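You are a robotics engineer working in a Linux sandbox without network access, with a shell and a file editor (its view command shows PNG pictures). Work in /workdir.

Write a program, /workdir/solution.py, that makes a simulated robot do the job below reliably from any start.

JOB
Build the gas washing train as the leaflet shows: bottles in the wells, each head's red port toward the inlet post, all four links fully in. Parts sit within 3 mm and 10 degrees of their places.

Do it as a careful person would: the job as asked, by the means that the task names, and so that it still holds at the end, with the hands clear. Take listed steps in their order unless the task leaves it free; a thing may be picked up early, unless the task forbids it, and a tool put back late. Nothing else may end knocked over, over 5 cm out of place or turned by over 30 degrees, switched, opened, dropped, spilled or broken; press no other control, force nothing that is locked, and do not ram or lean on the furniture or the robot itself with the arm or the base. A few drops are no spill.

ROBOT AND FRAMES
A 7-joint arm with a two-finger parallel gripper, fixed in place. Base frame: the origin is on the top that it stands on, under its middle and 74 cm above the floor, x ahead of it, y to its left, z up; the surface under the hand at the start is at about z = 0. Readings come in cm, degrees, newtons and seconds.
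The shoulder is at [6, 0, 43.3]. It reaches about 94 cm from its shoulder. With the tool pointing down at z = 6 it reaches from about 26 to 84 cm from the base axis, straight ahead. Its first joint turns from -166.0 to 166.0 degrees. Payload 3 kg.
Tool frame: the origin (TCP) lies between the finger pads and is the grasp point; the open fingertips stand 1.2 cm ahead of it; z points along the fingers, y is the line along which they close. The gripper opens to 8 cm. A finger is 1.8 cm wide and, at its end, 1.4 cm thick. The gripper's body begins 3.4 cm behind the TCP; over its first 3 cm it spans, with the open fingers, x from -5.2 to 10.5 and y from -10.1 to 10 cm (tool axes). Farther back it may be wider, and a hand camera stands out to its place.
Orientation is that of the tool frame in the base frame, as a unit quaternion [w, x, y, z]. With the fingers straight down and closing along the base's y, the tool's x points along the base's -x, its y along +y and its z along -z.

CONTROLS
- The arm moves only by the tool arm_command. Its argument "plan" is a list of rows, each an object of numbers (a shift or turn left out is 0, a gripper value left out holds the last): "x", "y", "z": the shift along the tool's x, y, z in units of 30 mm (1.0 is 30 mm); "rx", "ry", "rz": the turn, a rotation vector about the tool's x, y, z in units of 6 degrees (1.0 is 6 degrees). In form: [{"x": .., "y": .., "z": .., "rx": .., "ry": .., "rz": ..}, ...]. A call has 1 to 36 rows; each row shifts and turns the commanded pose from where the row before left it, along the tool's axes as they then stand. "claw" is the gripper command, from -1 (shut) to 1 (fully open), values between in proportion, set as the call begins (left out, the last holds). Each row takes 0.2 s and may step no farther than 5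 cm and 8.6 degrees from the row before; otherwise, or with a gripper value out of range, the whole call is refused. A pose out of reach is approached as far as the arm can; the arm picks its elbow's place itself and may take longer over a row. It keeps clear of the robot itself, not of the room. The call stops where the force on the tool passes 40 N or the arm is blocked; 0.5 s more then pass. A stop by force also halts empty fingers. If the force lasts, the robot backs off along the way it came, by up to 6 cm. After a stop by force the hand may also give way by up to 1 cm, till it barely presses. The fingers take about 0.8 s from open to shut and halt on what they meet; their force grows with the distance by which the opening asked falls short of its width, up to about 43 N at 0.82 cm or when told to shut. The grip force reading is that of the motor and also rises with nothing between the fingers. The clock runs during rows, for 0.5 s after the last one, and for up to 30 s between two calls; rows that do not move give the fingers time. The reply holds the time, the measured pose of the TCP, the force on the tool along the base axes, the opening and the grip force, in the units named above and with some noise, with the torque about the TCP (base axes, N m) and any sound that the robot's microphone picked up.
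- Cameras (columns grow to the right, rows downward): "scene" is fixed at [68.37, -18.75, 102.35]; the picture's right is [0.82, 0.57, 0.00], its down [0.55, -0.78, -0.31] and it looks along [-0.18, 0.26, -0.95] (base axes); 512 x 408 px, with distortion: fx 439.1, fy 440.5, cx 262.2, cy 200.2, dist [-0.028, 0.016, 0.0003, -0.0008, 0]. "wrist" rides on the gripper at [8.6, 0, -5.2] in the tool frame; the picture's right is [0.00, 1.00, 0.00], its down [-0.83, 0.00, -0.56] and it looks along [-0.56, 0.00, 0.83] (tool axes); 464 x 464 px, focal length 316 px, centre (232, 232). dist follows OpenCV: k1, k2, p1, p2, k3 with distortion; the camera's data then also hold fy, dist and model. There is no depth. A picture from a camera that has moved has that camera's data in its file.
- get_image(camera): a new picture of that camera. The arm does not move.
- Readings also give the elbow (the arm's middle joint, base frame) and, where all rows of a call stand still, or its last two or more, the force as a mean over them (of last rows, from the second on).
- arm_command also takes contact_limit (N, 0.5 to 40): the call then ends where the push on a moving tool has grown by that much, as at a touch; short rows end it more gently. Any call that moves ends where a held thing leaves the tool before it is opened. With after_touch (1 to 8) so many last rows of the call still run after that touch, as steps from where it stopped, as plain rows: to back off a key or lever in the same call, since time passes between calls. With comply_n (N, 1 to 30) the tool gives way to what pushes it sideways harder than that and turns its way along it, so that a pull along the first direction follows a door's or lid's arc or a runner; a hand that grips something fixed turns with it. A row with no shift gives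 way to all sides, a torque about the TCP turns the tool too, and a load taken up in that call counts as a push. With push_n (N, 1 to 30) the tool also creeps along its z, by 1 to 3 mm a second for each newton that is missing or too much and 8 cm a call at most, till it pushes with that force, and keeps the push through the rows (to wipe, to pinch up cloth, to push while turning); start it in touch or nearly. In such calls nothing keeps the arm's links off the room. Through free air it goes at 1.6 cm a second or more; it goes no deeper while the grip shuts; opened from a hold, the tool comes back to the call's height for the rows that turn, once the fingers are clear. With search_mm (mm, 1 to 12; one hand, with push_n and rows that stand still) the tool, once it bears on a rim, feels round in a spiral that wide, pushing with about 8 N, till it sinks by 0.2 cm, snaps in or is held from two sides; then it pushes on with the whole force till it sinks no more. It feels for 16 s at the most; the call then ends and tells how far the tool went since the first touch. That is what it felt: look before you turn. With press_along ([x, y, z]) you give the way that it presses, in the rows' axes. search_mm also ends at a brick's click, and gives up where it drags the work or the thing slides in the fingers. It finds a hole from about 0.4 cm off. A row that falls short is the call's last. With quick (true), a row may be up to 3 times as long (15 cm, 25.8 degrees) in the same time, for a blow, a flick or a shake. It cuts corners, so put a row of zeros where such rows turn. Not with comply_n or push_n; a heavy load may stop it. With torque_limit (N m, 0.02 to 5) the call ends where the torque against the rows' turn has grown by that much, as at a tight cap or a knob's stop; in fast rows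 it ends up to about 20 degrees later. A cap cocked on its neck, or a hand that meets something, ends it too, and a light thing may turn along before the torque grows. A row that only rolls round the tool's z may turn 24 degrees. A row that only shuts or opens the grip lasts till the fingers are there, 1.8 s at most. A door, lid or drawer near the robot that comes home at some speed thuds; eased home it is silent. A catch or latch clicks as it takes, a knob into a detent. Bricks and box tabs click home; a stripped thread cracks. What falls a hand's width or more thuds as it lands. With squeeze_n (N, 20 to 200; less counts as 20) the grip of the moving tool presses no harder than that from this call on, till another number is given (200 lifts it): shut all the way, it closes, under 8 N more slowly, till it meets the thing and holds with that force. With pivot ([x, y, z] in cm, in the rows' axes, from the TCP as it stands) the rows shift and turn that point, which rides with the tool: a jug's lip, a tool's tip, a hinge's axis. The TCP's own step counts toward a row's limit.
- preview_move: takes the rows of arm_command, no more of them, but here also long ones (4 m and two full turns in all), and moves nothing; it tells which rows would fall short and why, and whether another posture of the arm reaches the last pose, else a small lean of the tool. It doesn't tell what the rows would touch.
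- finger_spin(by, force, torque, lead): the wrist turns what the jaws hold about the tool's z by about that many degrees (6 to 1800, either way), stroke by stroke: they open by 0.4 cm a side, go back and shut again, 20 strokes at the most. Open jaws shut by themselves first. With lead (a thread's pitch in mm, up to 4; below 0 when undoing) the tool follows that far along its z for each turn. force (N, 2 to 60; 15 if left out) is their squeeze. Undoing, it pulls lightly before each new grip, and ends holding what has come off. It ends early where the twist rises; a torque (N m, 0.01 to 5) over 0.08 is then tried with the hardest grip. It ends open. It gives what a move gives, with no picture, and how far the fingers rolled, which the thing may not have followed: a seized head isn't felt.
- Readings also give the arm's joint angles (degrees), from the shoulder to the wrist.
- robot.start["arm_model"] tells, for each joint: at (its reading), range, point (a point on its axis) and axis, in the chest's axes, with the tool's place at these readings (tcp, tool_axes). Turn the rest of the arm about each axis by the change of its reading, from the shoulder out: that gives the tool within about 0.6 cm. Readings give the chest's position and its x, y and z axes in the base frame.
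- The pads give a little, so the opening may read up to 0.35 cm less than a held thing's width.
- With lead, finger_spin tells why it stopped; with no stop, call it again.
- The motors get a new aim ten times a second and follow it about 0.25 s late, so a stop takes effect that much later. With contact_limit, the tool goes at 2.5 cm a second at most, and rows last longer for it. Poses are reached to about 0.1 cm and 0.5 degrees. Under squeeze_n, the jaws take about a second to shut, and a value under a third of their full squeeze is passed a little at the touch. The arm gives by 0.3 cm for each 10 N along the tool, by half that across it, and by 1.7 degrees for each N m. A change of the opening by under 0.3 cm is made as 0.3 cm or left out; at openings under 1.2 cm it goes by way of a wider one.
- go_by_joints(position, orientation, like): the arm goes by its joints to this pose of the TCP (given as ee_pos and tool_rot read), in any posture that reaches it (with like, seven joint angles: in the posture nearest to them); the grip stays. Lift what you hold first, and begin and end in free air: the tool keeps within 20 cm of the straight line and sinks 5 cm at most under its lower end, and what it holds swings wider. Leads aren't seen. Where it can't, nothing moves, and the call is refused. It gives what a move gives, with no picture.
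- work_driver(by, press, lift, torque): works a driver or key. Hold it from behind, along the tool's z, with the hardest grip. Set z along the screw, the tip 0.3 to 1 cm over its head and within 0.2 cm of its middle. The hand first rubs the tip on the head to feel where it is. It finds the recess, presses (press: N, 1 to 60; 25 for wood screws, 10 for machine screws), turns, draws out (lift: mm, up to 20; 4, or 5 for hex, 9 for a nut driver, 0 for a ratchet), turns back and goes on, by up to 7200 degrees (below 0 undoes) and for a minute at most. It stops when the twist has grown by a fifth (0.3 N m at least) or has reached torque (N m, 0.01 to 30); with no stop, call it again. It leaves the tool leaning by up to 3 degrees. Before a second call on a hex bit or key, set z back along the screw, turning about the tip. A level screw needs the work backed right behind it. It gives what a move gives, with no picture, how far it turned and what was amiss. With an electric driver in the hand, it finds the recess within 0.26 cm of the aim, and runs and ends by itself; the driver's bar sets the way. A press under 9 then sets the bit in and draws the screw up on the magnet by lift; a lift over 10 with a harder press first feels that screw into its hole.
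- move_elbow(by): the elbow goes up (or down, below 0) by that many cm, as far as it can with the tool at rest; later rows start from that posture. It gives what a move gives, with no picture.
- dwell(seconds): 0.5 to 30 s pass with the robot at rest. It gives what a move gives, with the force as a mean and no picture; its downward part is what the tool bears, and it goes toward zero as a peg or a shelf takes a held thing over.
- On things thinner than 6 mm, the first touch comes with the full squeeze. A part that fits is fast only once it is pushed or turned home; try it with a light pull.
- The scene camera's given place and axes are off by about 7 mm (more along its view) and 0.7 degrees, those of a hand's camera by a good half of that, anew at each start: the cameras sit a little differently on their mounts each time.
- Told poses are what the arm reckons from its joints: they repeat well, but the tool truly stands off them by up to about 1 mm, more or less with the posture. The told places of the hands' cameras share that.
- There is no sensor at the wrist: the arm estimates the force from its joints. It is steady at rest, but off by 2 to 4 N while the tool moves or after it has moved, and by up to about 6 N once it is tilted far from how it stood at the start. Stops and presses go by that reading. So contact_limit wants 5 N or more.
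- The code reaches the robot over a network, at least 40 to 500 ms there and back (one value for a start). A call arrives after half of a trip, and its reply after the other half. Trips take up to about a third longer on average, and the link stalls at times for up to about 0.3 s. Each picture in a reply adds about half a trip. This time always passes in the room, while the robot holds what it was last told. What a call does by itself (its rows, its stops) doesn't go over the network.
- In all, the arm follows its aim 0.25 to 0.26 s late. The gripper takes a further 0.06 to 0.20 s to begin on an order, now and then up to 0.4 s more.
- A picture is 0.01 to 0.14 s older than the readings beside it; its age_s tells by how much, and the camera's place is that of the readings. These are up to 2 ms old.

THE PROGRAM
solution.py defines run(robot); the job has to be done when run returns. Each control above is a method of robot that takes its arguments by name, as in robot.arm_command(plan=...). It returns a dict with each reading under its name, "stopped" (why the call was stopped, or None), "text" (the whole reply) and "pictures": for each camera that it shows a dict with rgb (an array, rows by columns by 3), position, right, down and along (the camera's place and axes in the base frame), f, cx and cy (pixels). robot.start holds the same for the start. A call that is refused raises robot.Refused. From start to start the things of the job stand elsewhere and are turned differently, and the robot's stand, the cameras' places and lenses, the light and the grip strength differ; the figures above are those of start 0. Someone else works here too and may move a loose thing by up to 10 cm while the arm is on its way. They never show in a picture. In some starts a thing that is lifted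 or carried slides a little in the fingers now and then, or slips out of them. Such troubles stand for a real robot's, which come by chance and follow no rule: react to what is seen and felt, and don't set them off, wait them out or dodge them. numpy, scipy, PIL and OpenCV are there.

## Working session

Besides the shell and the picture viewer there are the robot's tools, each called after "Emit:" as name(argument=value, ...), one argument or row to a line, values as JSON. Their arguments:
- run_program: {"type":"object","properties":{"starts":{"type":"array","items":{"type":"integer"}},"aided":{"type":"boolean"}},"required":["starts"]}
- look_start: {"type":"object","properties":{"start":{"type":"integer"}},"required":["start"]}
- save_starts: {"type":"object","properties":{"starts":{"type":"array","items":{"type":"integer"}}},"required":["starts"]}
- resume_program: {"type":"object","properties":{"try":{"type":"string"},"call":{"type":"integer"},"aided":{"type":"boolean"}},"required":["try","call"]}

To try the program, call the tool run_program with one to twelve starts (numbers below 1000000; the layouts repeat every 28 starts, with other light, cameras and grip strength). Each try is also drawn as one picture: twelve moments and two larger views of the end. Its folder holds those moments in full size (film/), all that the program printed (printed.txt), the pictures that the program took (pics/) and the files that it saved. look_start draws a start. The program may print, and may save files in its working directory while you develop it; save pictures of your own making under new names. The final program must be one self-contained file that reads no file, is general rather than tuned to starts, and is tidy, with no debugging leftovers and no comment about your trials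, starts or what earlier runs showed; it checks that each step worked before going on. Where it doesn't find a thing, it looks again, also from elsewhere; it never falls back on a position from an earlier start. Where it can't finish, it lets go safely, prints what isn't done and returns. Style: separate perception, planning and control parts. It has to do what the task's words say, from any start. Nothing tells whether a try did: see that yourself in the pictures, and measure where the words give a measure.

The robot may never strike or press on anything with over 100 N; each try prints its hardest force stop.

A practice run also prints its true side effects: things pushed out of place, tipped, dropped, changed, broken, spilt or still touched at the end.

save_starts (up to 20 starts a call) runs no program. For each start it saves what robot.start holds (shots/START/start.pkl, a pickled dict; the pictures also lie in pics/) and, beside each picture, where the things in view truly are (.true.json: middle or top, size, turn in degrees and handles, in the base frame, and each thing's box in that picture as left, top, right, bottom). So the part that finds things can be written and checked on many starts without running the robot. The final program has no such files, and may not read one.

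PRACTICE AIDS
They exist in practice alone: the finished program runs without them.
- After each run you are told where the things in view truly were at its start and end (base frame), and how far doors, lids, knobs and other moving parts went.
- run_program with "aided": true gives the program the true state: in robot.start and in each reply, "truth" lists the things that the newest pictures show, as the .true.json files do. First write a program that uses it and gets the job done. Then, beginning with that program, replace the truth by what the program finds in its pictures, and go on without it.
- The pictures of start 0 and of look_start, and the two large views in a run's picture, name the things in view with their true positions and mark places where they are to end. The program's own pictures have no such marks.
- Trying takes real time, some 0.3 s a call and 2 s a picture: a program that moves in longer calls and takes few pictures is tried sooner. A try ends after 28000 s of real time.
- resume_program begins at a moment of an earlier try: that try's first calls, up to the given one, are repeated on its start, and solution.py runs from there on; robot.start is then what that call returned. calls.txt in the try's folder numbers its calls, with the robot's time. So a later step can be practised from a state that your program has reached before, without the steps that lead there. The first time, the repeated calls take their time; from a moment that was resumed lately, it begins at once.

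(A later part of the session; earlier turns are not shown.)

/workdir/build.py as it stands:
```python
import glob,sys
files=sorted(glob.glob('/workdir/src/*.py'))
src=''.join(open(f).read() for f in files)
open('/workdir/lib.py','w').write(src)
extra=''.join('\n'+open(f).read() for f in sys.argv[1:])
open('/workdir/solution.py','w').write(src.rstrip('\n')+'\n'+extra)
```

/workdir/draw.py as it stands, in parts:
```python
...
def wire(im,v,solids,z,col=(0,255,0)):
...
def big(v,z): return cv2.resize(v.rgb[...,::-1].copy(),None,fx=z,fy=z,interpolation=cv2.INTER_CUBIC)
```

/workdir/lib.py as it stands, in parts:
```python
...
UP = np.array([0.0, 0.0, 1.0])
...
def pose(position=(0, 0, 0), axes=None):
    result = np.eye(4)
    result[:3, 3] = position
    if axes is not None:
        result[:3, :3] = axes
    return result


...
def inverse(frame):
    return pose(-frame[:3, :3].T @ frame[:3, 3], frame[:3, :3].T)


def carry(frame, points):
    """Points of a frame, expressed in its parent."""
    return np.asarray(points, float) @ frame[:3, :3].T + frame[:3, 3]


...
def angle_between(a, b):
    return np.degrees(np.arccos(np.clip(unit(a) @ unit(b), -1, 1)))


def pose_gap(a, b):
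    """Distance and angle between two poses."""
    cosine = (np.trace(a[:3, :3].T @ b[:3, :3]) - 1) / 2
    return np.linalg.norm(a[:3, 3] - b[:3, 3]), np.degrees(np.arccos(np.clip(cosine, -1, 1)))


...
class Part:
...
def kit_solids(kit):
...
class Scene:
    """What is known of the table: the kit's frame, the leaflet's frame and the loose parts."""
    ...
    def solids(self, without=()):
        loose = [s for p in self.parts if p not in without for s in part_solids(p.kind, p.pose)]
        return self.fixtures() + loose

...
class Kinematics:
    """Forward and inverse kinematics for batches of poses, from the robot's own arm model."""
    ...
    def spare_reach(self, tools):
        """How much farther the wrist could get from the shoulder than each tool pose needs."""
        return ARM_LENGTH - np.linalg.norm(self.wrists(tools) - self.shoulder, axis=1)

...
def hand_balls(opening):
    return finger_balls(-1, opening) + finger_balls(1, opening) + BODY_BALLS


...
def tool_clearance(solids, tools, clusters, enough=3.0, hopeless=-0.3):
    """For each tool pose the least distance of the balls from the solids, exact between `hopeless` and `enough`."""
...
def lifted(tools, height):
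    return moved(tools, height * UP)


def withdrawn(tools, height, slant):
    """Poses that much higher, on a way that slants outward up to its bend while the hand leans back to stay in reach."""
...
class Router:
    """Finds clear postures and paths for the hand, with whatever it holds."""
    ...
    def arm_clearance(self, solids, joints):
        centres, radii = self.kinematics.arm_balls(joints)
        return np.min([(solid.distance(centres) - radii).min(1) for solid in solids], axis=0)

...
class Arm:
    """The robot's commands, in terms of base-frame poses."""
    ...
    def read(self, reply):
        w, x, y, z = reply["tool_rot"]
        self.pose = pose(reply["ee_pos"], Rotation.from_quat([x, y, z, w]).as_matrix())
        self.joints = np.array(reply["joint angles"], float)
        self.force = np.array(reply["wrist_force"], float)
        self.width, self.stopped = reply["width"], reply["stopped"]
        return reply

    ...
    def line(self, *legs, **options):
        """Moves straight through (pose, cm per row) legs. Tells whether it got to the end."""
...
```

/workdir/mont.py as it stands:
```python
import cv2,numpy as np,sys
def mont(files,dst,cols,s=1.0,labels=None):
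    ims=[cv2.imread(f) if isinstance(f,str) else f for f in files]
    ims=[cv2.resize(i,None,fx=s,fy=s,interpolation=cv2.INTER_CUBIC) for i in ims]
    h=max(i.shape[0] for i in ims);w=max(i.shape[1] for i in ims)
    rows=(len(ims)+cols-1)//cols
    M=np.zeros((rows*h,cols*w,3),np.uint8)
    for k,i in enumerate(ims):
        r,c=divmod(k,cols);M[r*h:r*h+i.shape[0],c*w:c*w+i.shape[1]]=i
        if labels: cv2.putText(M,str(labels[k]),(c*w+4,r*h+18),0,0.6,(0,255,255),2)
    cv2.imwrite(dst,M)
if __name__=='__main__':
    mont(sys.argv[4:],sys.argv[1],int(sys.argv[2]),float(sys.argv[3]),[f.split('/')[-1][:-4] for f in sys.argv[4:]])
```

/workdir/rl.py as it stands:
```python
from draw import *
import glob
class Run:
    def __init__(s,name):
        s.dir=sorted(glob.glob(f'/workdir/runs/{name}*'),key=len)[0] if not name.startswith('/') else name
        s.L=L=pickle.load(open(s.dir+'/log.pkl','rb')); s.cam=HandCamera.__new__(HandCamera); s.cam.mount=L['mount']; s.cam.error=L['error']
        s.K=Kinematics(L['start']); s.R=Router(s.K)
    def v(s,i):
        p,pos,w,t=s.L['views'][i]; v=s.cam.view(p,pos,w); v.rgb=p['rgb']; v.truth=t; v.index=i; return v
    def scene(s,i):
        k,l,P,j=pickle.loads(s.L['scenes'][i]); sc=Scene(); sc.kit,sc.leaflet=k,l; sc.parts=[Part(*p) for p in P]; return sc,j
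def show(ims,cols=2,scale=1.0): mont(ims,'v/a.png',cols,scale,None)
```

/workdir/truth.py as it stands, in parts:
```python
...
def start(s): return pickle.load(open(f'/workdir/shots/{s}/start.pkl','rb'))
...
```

```bash
cd /workdir; cat > exp9.py <<'EOF'
import pickle
np.set_printoptions(precision=2,suppress=True,linewidth=200)
def run(robot):
    L=pickle.load(open('/workdir/runs/021_start41/log.pkl','rb'))
    st=dict(L['start']); st.update({k:v for k,v in robot.start.items() if k in ('ee_pos','tool_rot','joint angles','wrist_force','width','stopped')}); 
    arm=Arm.__new__(Arm); arm.robot=robot; arm.kinematics=Kinematics(L['start']); arm.router=Router(arm.kinematics); arm.read(robot.start); arm.aim=arm.pose; arm.shut=False
    k,l,P,j=pickle.loads(L['scenes'][12]); sc=Scene(); sc.kit,sc.leaflet=k,l; sc.parts=[Part(*p) for p in P]
    sol=sc.solids(without=[p for p in sc.parts if not p.seated]); ki=inverse(k)
    top=arm.pose; sl=1.3
    base=withdrawn(lifted(top,-5),2,-sl)
    for h in (3,2.5,2,1.7,1.4,1.1,0.8,0.6,0.4,0.2,0):
        T=withdrawn(base,h,sl); ok=arm.line((T,0.5),contact_limit=15); arm.read(robot.dwell(seconds=0.6))
        hc=[(round(float(tool_clearance([s],arm.pose,hand_balls(arm.width),3,-3)[0]),2),carry(ki,s.frame[:3,3]).round(1).tolist()) for s in sol]
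        ac=[(round(float(arm.router.arm_clearance([s],arm.joints)[0]),2),carry(ki,s.frame[:3,3]).round(1).tolist()) for s in sol]
        print(h,ok,carry(ki,arm.pose[:3,3]),'err',arm.pose[:3,3]-T[:3,3],'%.1f'%pose_gap(arm.pose,T)[1],'lean %.1f'%angle_between(arm.pose[:3,2],-UP),'F',arm.force,'q',arm.joints.round(),'spare %.2f'%arm.kinematics.spare_reach(T[None])[0],min(hc),min(ac))
        if h in (2,1.1,0.4): robot.get_image(camera='scene')
        if np.linalg.norm(arm.force)>12: break
EOF
python3 build.py exp9.py
```

```text
(no output)
```

Emit:
resume_program(
  try="021_start41",
  call=304,
)

```text
start 41: the program ran to its end; ended at 484 s after 25 calls; force stops 0; side effects: none; picture: runs/022_start41/film.png
truly, at the start (base frame, cm): gas washing bottle middle [32.8, 16.6, 5.3], turned -163.0 degrees; bottle head middle [78.0, -3.6, 6.9], turned 25.0 degrees; tube link middle [72.0, -0.4, 3.3], turned -139.0 degrees; gas washing bottle middle [26.7, 15.8, 5.3], turned -63.0 degrees; bottle head middle [78.0, 2.6, 6.9], turned -40.0 degrees; tube link middle [63.0, 0.5, 3.3], turned 141.0 degrees; gas washing bottle middle [48.3, 16.9, 5.3], turned 72.0 degrees; bottle head middle [78.0, 8.8, 6.9], turned 15.0 degrees; tube link middle [55.0, 1.0, 3.3], turned -82.0 degrees; gas washing bottle middle [27.8, 0.2, 5.3], turned 0.0 degrees; bottle head middle [78.0, 15.0, 6.9], turned -20.0 degrees; tube link middle [84.4, 14.5, 1.7], turned -45.0 degrees; bottle block middle [54.0, 8.7, 6.9], turned 0.0 degrees; gas train kit board middle [54.5, 5.7, 4.7], turned 0.0 degrees
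truly, at the end (base frame, cm): gas washing bottle middle [60.1, 8.7, 6.5], turned 173.0 degrees; bottle head middle [48.9, 8.7, 8.3], turned 1.0 degrees; tube link middle [51.7, 8.7, 13.9], turned 180.0 degrees; gas washing bottle middle [54.5, 8.6, 6.5], turned 150.0 degrees; bottle head middle [60.2, 8.7, 8.3], turned 0.0 degrees; tube link middle [57.3, 8.7, 13.9], turned -179.0 degrees; gas washing bottle middle [65.7, 8.7, 6.5], turned 56.0 degrees; bottle head middle [65.8, 8.7, 8.3], turned 0.0 degrees; tube link middle [63.1, 8.7, 13.9], turned 0.0 degrees; gas washing bottle middle [49.0, 8.7, 6.5], turned -100.0 degrees; bottle head middle [54.6, 8.6, 8.3], turned 0.0 degrees; tube link middle [84.4, 14.5, 1.7], turned -45.0 degrees; gas train leaflet middle [63.4, 35.7, 13.3], turned -12.0 degrees; gas train kit board middle [54.5, 5.7, 4.7], turned 0.0 degrees; bottle block middle [54.0, 8.7, 6.9], turned 0.0 degrees
3 True [35.55  6.44  5.69] err [ 0.    0.01 -0.01] 0.1 lean 33.6 F [-1.  -2.   0.2] q [  11.   87.   -1.   43.   -9.   17. -165.] spare 0.92 (0.63, [23.5, -3.0, 9.0]) (1.36, [11.3, 0.1, 11.8])
2.5 True [35.55  6.42  5.16] err [ 0.   -0.01 -0.04] 0.1 lean 33.6 F [-0.2 -2.5 -0.6] q [  10.   89.   -1.   41.   -9.   17. -165.] spare 0.74 (0.63, [23.5, -3.0, 9.0]) (0.93, [11.3, 0.1, 11.8])
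2 True [35.56  6.35  4.62] err [ 0.01 -0.08 -0.08] 0.1 lean 33.6 F [-0.4 -1.4  0.4] q [  10.   90.   -1.   38.   -8.   18. -165.] spare 0.56 (0.69, [23.5, -3.0, 9.0]) (0.62, [11.3, 0.1, 11.8])
1.7 True [35.2   6.36  4.32] err [ 0.03 -0.01 -0.08] 0.4 lean 32.9 F [-0.4 -2.   0.8] q [  10.   89.   -1.   40.   -9.   18. -165.] spare 0.71 (0.51, [23.5, -3.0, 9.0]) (0.46, [11.3, 0.1, 11.8])
1.4 True [34.79  6.26  4.04] err [ 0.01 -0.04 -0.06] 0.2 lean 31.5 F [-1.6 -1.4 -0.4] q [  10.   88.   -1.   42.   -9.   18. -165.] spare 0.85 (0.38, [23.5, -3.0, 9.0]) (0.46, [11.3, 0.1, 11.8])
1.1 True [34.38  6.21  3.71] err [-0.02 -0.03 -0.09] 0.2 lean 30.3 F [-0.7 -1.1 -0.6] q [  10.   88.   -1.   44.   -9.   19. -165.] spare 0.98 (0.47, [23.5, -3.0, 9.0]) (0.4, [11.3, 0.1, 11.8])
0.8 True [34.01  6.15  3.43] err [-0.   -0.02 -0.07] 0.4 lean 29.2 F [-0.4 -0.3  0.3] q [  10.   87.   -0.   45.   -9.   19. -165.] spare 1.10 (0.45, [23.5, -3.0, 9.0]) (0.34, [11.3, 0.1, 11.8])
0.6 True [33.74  6.1   3.23] err [-0.02 -0.03 -0.07] 0.4 lean 28.5 F [-0.4 -3.   0.2] q [  10.   86.   -0.   46.   -9.   20. -165.] spare 1.18 (0.33, [23.5, -3.0, 9.0]) (0.36, [11.3, 0.1, 11.8])
0.4 True [33.53  6.09  3.  ] err [ 0.03  0.01 -0.1 ] 0.5 lean 27.8 F [ 0.2 -1.9 -1.3] q [  10.   86.    0.   47.   -9.   20. -165.] spare 1.25 (0.36, [23.5, -3.0, 9.0]) (0.25, [11.3, 0.1, 11.8])
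0.2 True [33.28  6.03  2.83] err [ 0.04 -0.01 -0.07] 0.3 lean 26.6 F [ 0.  -2.3  0.5] q [  10.   86.    0.   47.   -9.   21. -166.] spare 1.31 (0.33, [23.5, -3.0, 9.0]) (0.47, [11.3, 0.1, 11.8])
0 True [32.99  5.98  2.63] err [ 0.   -0.02 -0.07] 0.3 lean 25.9 F [ 0.2 -1.3  0.1] q [  10.   85.    0.   48.   -9.   22. -166.] spare 1.38 (0.37, [23.5, -3.0, 9.0]) (0.41, [11.3, 0.1, 11.8])
```

```bash
cd /workdir; python3 - <<'EOF'
s=open('exp9.py').read()
s=s[:s.index("    for h in (3,")]+'''
    for step,lim,sep in ((0.5,7,0),(0.5,7,0),(0.5,7,1),(0.5,7,1),(0.5,5,1),(0.25,7,1),(0.25,5,1),(0.25,5,1),(0.15,5,1),(0.5,10,0),(0.5,10,0)):
        arm.line((withdrawn(base,2,sl),0.3),(withdrawn(base,3,sl),0.3))
        if sep: arm.line((withdrawn(base,2,sl),step),contact_limit=lim); ok=arm.line((base,step),contact_limit=lim)
        else: ok=arm.line((withdrawn(base,2,sl),step),(base,step),contact_limit=lim)
        print(step,lim,sep,ok,carry(ki,arm.pose[:3,3]),arm.force,(arm.stopped or '')[:18])
'''
open('exp9.py','w').write(s)
EOF
python3 build.py exp9.py
```

```text
(no output)
```

Emit:
resume_program(
  try="021_start41",
  call=304,
)

```text
start 41: the program ran to its end; ended at 539 s after 29 calls; force stops 0; side effects: none; picture: runs/023_start41/film.png
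truly, at the start (base frame, cm): gas washing bottle middle [32.8, 16.6, 5.3], turned -163.0 degrees; bottle head middle [78.0, -3.6, 6.9], turned 25.0 degrees; tube link middle [72.0, -0.4, 3.3], turned -139.0 degrees; gas washing bottle middle [26.7, 15.8, 5.3], turned -63.0 degrees; bottle head middle [78.0, 2.6, 6.9], turned -40.0 degrees; tube link middle [63.0, 0.5, 3.3], turned 141.0 degrees; gas washing bottle middle [48.3, 16.9, 5.3], turned 72.0 degrees; bottle head middle [78.0, 8.8, 6.9], turned 15.0 degrees; tube link middle [55.0, 1.0, 3.3], turned -82.0 degrees; gas washing bottle middle [27.8, 0.2, 5.3], turned 0.0 degrees; bottle head middle [78.0, 15.0, 6.9], turned -20.0 degrees; tube link middle [84.4, 14.5, 1.7], turned -45.0 degrees; bottle block middle [54.0, 8.7, 6.9], turned 0.0 degrees; gas train kit board middle [54.5, 5.7, 4.7], turned 0.0 degrees
truly, at the end (base frame, cm): gas washing bottle middle [60.1, 8.7, 6.5], turned 173.0 degrees; bottle head middle [48.9, 8.7, 8.3], turned 1.0 degrees; tube link middle [51.7, 8.7, 13.9], turned 180.0 degrees; gas washing bottle middle [54.5, 8.6, 6.5], turned 150.0 degrees; bottle head middle [60.2, 8.7, 8.3], turned 0.0 degrees; tube link middle [57.3, 8.7, 13.9], turned -179.0 degrees; gas washing bottle middle [65.7, 8.7, 6.5], turned 56.0 degrees; bottle head middle [65.8, 8.7, 8.3], turned 0.0 degrees; tube link middle [63.1, 8.7, 13.9], turned 0.0 degrees; gas washing bottle middle [49.0, 8.7, 6.5], turned -100.0 degrees; bottle head middle [54.6, 8.6, 8.3], turned 0.0 degrees; tube link middle [84.4, 14.5, 1.7], turned -45.0 degrees; gas train leaflet middle [63.4, 35.7, 13.3], turned -12.0 degrees; gas train kit board middle [54.5, 5.7, 4.7], turned 0.0 degrees; bottle block middle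 [54.0, 8.7, 6.9], turned 0.0 degrees
0.5 7 0 True [33.02  6.02  2.63] [-0.5 -0.8  0.2] 
0.5 7 0 True [32.98  6.01  2.62] [-0.2 -0.9 -0.2] 
0.5 7 1 True [32.98  6.09  2.59] [-0.5 -2.4 -0.6] 
0.5 7 1 True [32.99  6.04  2.62] [ 0.5 -1.5 -1.4] 
0.5 5 1 True [32.95  6.1   2.65] [ 1.4 -1.3  0.2] 
0.25 7 1 True [33.01  6.2   2.69] [-0.6 -1.3 -0.8] 
0.25 5 1 True [33.03  6.25  2.64] [ 0.1 -3.1  0. ] 
0.25 5 1 True [33.04  6.29  2.61] [-0.4 -1.3  1.2] 
0.15 5 1 True [32.94  6.36  2.61] [-1.4 -1.4 -1.2] 
0.5 10 0 True [32.95  6.39  2.62] [ 0.5 -1.4 -0.2] 
0.5 10 0 True [32.94  6.41  2.65] [ 1.3 -1.7  0.2]
```

```bash
cd /workdir; python3 - <<'EOF'
s=open('exp9.py').read()
s=s[:s.index("    top=arm.pose")]+'''
    print(robot.start['text'][:900])
    top=arm.pose; sl=1.5
    for h in np.arange(0,-1.01,-0.125):
        T=withdrawn(top,h,sl); ok=arm.line((T,0.5),contact_limit=15); arm.read(robot.dwell(seconds=0.6))
        hc=[(round(float(tool_clearance([s],arm.pose,hand_balls(arm.width),3,-3)[0]),2),carry(ki,s.frame[:3,3]).round(1).tolist()) for s in sol]
        ac=[(round(float(arm.router.arm_clearance([s],arm.joints)[0]),2),carry(ki,s.frame[:3,3]).round(1).tolist()) for s in sol]
        print(h,ok,carry(ki,arm.pose[:3,3]),'err',arm.pose[:3,3]-T[:3,3],'lean %.1f'%angle_between(arm.pose[:3,2],-UP),'F',arm.force,'q',arm.joints.round(),min(hc),min(ac))
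        if np.linalg.norm(arm.force)>12: break
    robot.get_image(camera='scene')
'''
open('exp10.py','w').write(s)
EOF
python3 build.py exp10.py
```

```text
(no output)
```

Emit:
resume_program(
  try="021_start41",
  call=305,
)

```text
start 41: the program ran to its end; ended at 483 s after 19 calls; force stops 0; side effects: traps board is still touched; picture: runs/024_start41/film.png
truly, at the start (base frame, cm): gas washing bottle middle [32.8, 16.6, 5.3], turned -163.0 degrees; bottle head middle [78.0, -3.6, 6.9], turned 25.0 degrees; tube link middle [72.0, -0.4, 3.3], turned -139.0 degrees; gas washing bottle middle [26.7, 15.8, 5.3], turned -63.0 degrees; bottle head middle [78.0, 2.6, 6.9], turned -40.0 degrees; tube link middle [63.0, 0.5, 3.3], turned 141.0 degrees; gas washing bottle middle [48.3, 16.9, 5.3], turned 72.0 degrees; bottle head middle [78.0, 8.8, 6.9], turned 15.0 degrees; tube link middle [55.0, 1.0, 3.3], turned -82.0 degrees; gas washing bottle middle [27.8, 0.2, 5.3], turned 0.0 degrees; bottle head middle [78.0, 15.0, 6.9], turned -20.0 degrees; tube link middle [84.4, 14.5, 1.7], turned -45.0 degrees; bottle block middle [54.0, 8.7, 6.9], turned 0.0 degrees; gas train kit board middle [54.5, 5.7, 4.7], turned 0.0 degrees
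truly, at the end (base frame, cm): gas washing bottle middle [60.1, 8.7, 6.5], turned 173.0 degrees; bottle head middle [48.9, 8.7, 8.3], turned 1.0 degrees; tube link middle [51.7, 8.7, 13.9], turned 180.0 degrees; gas washing bottle middle [54.5, 8.6, 6.5], turned 150.0 degrees; bottle head middle [60.2, 8.7, 8.3], turned 0.0 degrees; tube link middle [57.3, 8.7, 13.9], turned -179.0 degrees; gas washing bottle middle [65.7, 8.7, 6.5], turned 56.0 degrees; bottle head middle [65.8, 8.7, 8.3], turned 0.0 degrees; tube link middle [63.0, 8.7, 13.9], turned 0.0 degrees; gas washing bottle middle [48.9, 8.7, 6.5], turned -100.0 degrees; bottle head middle [54.6, 8.6, 8.3], turned 0.0 degrees; tube link middle [84.4, 14.5, 1.7], turned -45.0 degrees; gas train leaflet middle [63.4, 35.7, 13.3], turned -12.0 degrees; gas train kit board middle [54.5, 5.7, 4.7], turned 0.0 degrees; bottle block middle [54.0, 8.7, 6.9], turned 0.0 degrees
time_s: 464.3
ee_pos: [88.03, 14.75, 3.27]
tool_rot: [-0.005, 0.972, 0.027, 0.233]
wrist_force: [-0.3, -2.1, -2.5]
moment: [0.25, -0.19, 0.0]
width: 4.56
gripper_force: 0.2
joint angles: [10.2, 85.9, -0.1, 46.0, -9.0, 21.6, -165.4]
elbow: [37.6, 5.69, 37.3]
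joints allow a turn about the tool's z of: [310.0, -50.0]
chest position: [-0.02, -0.01, 43.31]
chest axes: [[1.0, 0.0, 0.0], [0.0, 1.0, 0.0], [0.0, 0.0, 1.0]]
stopped in row 10: the force on the tool changed by as much as was asked; the commanded pose now lies on the row's line, as far along as the tool got
0.0 True [33.6   6.04  3.17] err [ 0.04  0.01 -0.01] lean 26.6 F [ 0.  -2.5 -4.5] q [  10.   86.    0.   45.   -9.   22. -166.] (0.26, [23.5, -3.0, 9.0]) (0.9, [11.3, 0.1, 11.8])
-0.125 True [33.43  6.05  3.  ] err [ 0.05  0.05 -0.06] lean 25.7 F [ 4.9 -2.3 -2.9] q [  10.   86.    1.   45.   -9.   24. -166.] (0.21, [23.5, -3.0, 9.0]) (1.01, [11.3, 0.1, 11.8])
-0.25 True [33.28  6.01  2.89] err [ 0.09  0.04 -0.04] lean 25.0 F [ 4.4 -2.3 -5.2] q [  10.   86.    1.   45.   -9.   24. -166.] (0.17, [23.5, -3.0, 9.0]) (1.17, [11.3, 0.1, 11.8])
-0.375 True [33.09  5.99  2.75] err [ 0.08  0.05 -0.06] lean 24.5 F [ 4.5 -1.  -4.2] q [  10.   86.    0.   45.   -9.   25. -166.] (0.16, [23.5, -3.0, 9.0]) (1.13, [11.3, 0.1, 11.8])
-0.5 False [33.    5.98  2.69] err [0.18 0.07 0.01] lean 24.6 F [-0.7  0.2 -3.7] q [  10.   86.    1.   46.   -9.   24. -166.] (0.21, [23.5, -3.0, 9.0]) (1.01, [11.3, 0.1, 11.8])
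-0.625 False [32.66  5.95  2.5 ] err [ 0.02  0.07 -0.06] lean 23.8 F [ 3.6 -0.6 -5.3] q [  10.   85.    1.   47.   -9.   24. -166.] (0.28, [23.5, -3.0, 9.0]) (0.85, [11.3, 0.1, 11.8])
-0.75 False [32.5   5.89  2.42] err [ 0.05  0.05 -0.01] lean 23.9 F [-0.3 -0.6 -5.2] q [  10.   84.    1.   49.   -9.   24. -166.] (0.17, [23.5, -3.0, 9.0]) (0.72, [11.3, 0.1, 11.8])
-0.875 True [32.36  5.76  2.32] err [ 0.09 -0.05  0.02] lean 22.8 F [ 4.8 -0.3 -7.4] q [  10.   84.    1.   48.   -9.   25. -165.] (0.19, [23.5, -3.0, 9.0]) (1.0, [11.3, 0.1, 11.8])
-1.0 True [32.19  5.68  2.2 ] err [ 0.11 -0.1   0.02] lean 22.3 F [ 7.   0.7 -7.9] q [  10.   84.    0.   48.   -9.   26. -166.] (0.06, [23.5, -3.0, 9.0]) (1.06, [11.3, 0.1, 11.8])
```

```bash
cd /workdir; cat t29.py; ls runs/024_start41/pics | tail -3; python3 - <<'EOF'
from rl import *
R=Run('021_start41'); k=R.L['kit']; ki=inverse(k)
c=[]
for i in range(len(R.L['views'])):
    p,pos,w,t=R.L['views'][i]; e=carry(ki,p['position']); a=ki[:3,:3]@np.array(p['along'])
    d=np.array([23.5,0,9])-e
    if angle_between(a,d)<35 and np.linalg.norm(d)<30: c.append((round(float(e[2]),1),i,e.round(0).tolist()))
print(sorted(c)[:12])
EOF
```

```text
from rl import *
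import sys
ims=[]
for a in sys.argv[1:]:
    n,i=a.split(':'); r=Run(n); i=int(i); v=r.v(i); z=1.2; im=big(v,z)
    for e in r.L['events']:
        if e[1]==i: wire(im,v,part_solids(e[2],e[3]),z,(0,255,0) if e[0]=='held' else (0,255,255))
    ims.append(im)
show(ims,min(3,len(ims)))
363_scene.json
363_scene.png
[(18.8, 15, [37.0, -4.0, 19.0]), (18.8, 84, [33.0, 16.0, 19.0]), (18.8, 85, [37.0, -4.0, 19.0]), (18.8, 90, [33.0, 16.0, 19.0]), (18.8, 91, [37.0, -4.0, 19.0]), (19.5, 44, [21.0, -8.0, 20.0]), (19.5, 49, [25.0, -15.0, 20.0]), (19.5, 54, [32.0, 7.0, 20.0]), (21.5, 83, [25.0, -0.0, 22.0]), (21.5, 89, [25.0, 0.0, 22.0]), (21.7, 20, [0.0, 6.0, 22.0]), (23.7, 14, [24.0, 20.0, 24.0])]
```

```bash
cd /workdir; cat draw.py; python3 - <<'EOF'
from rl import *
R=Run('021_start41'); k=R.L['kit']
ims=[]
for i in (84,85,20,14):
    v=R.v(i); z=1.5; im=big(v,z); wire(im,v,[kit_solids(k)[j] for j in (0,1,6)],z,(0,255,0)); ims.append(im)
show(ims,2)
EOF
```

```text
from truth import *
from mont import mont
def crops(V,parts,points=None,n=6,size=220,cm=12):
    ims=[]
    for i,p in enumerate(parts):
        c=carry(p.pose,[0,0,{'link':2.25,'bottle':4.3,'head':-1}[p.kind]]) if points is None else points[i]
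        row=[]
        for v in V:
            if v.shows(v.project(c)) and len(row)<n:
                q=v.project(c); z=size/(cm*v.scale(c)); M=np.array([[z,0,size/2-z*q[0]],[0,z,size/2-z*q[1]]])
                im=cv2.warpAffine(v.rgb[...,::-1].copy(),M,(size,size),flags=cv2.INTER_CUBIC)
                for o in part_outlines(p.kind,v,p.pose,.2,[]):
                    for x in o.pixels: cv2.circle(im,tuple(np.rint(x*z+M[:,2]).astype(int)),1,(0,0,255),-1)
                    for x in v.project(carry(p.pose,o.points)): cv2.circle(im,tuple(np.rint(x*z+M[:,2]).astype(int)),1,(0,255,0),-1)
                row.append(im)
        ims+=row+[np.zeros((size,size,3),np.uint8)]*(n-len(row))
    mont(ims,'v/a.png',n,1.0,None)
def wire(im,v,solids,z,col=(0,255,0)):
    for s in solids:
        if s.round: segs=[(a,b) for h in (-1,1) for C in [circle(s.half[0],24,(0,0,h*s.half[2]))] for a,b in zip(C,np.roll(C,1,0))]
        else:
            C=np.array(list(itertools.product((-1,1),repeat=3)))
            segs=[(a*s.half,b*s.half) for a in C for b in C if np.abs(a-b).sum()==2]
        for a,b in segs:
            P=v.project(carry(s.frame,np.linspace(a,b,8)))
            for p,q in zip(P,P[1:]):
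                if np.abs(np.r_[p,q]).max()<999: cv2.line(im,tuple(np.rint(p*z+z/2-.5).astype(int)),tuple(np.rint(q*z+z/2-.5).astype(int)),col,1,cv2.LINE_AA)
def big(v,z): return cv2.resize(v.rgb[...,::-1].copy(),None,fx=z,fy=z,interpolation=cv2.INTER_CUBIC)
```

View /workdir/v/a.png

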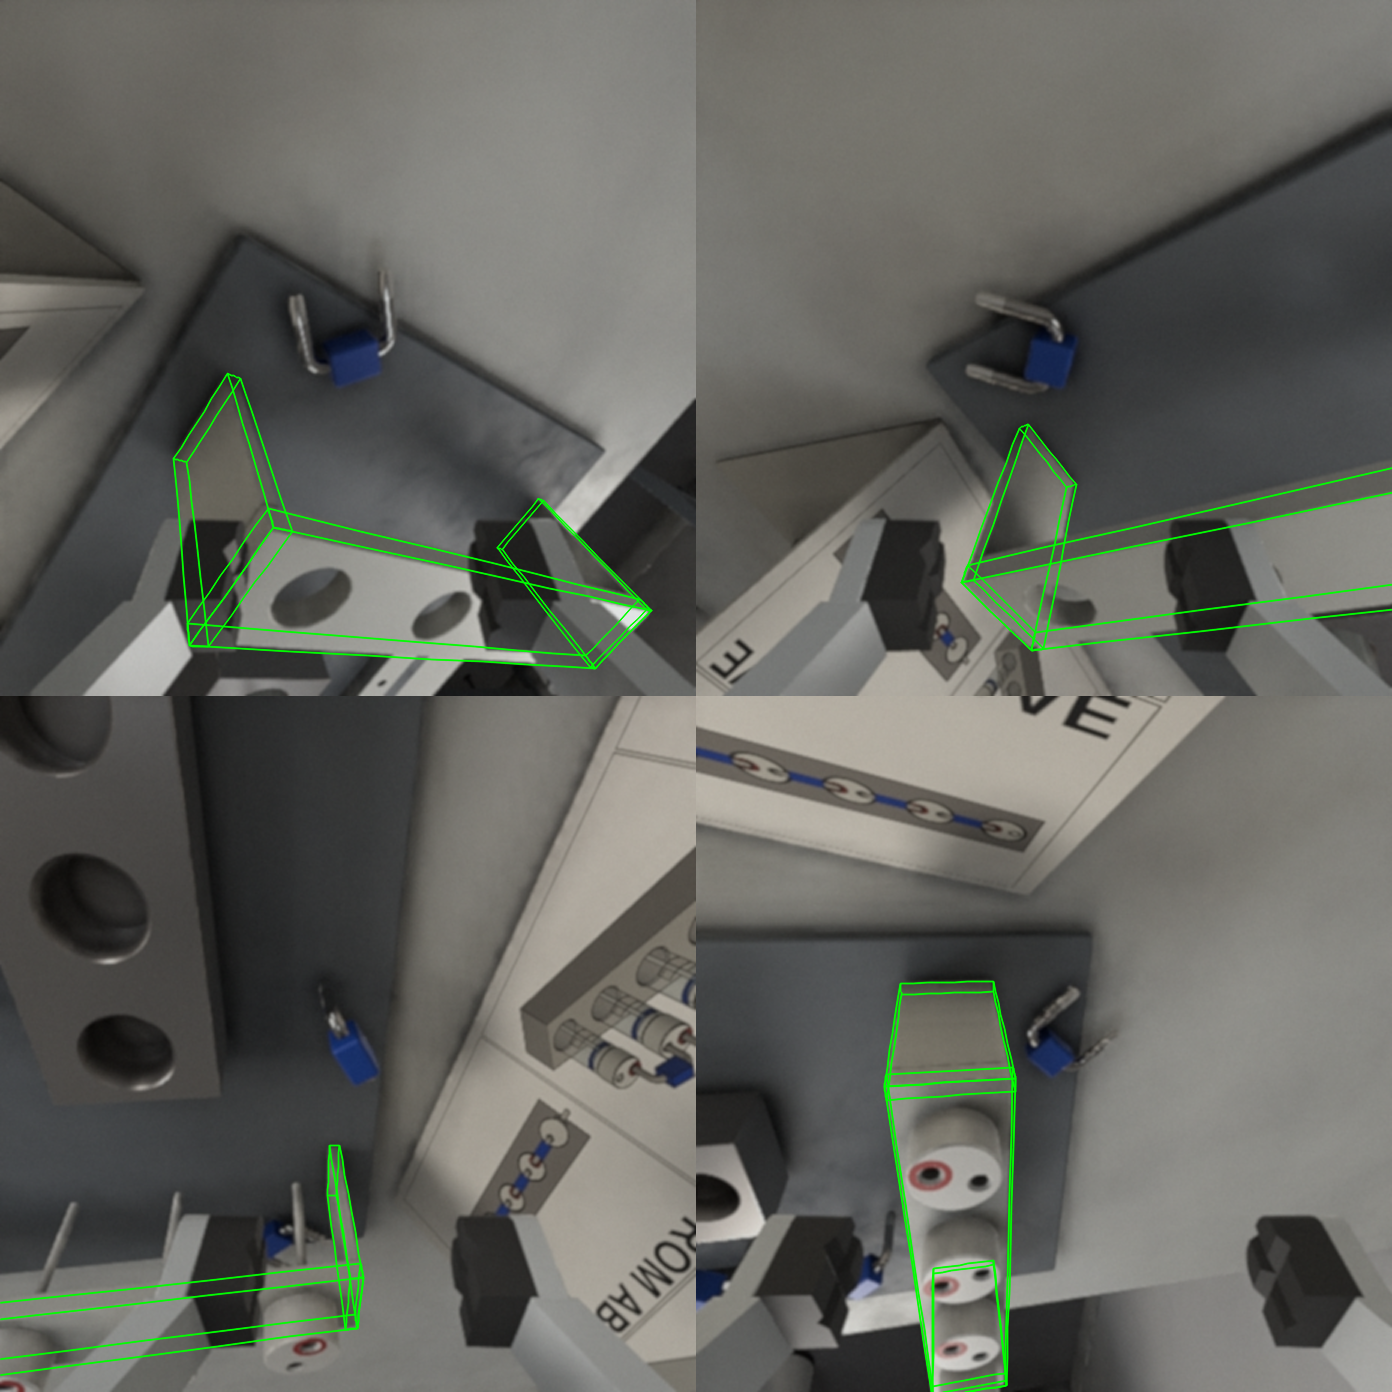

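```bash
cd /workdir && ls && wc -l src/*.py
```

```text
base.py
build.py
dev.py
dev.txt
draw.py
ed.py
exp1.py
exp10.py
exp2.py
exp3.py
exp4.py
exp5.py
exp6.py
exp7.py
exp8.py
exp9.py
geo.py
lg.sh
lib.py
m0.npy
meas.py
mont.py
o1.txt
o2.txt
old
pics
rl.py
runs
scenes
shots
slides.py
solution.py
src
src_v015
src_v021
start0
summ.py
t1.py
t10.py
t11.py
t12.py
t13.py
t14.py
t15.py
t16.py
t17.py
t18.py
t19.py
t2.py
t20.py
t21.py
t22.py
t23.py
t24.py
t25.py
t26.py
t27.py
t28.py
t29.py
t3.py
t30.py
t31.py
t32.py
t33.py
t4.py
t5.py
t6.py
t7.py
t8.py
t9.py
truth.py
up.py
v
   146 src/a1_model.py
   172 src/a2_solids.py
   184 src/b1_view.py
   157 src/b2_fit.py
   406 src/b3_parts.py
   128 src/c1_kin.py
    59 src/c2_world.py
   107 src/c3_path.py
   269 src/c4_grasp.py
   224 src/c5_plan.py
   104 src/d1_arm.py
   209 src/d2_look.py
   244 src/d3_work.py
  2409 total
```

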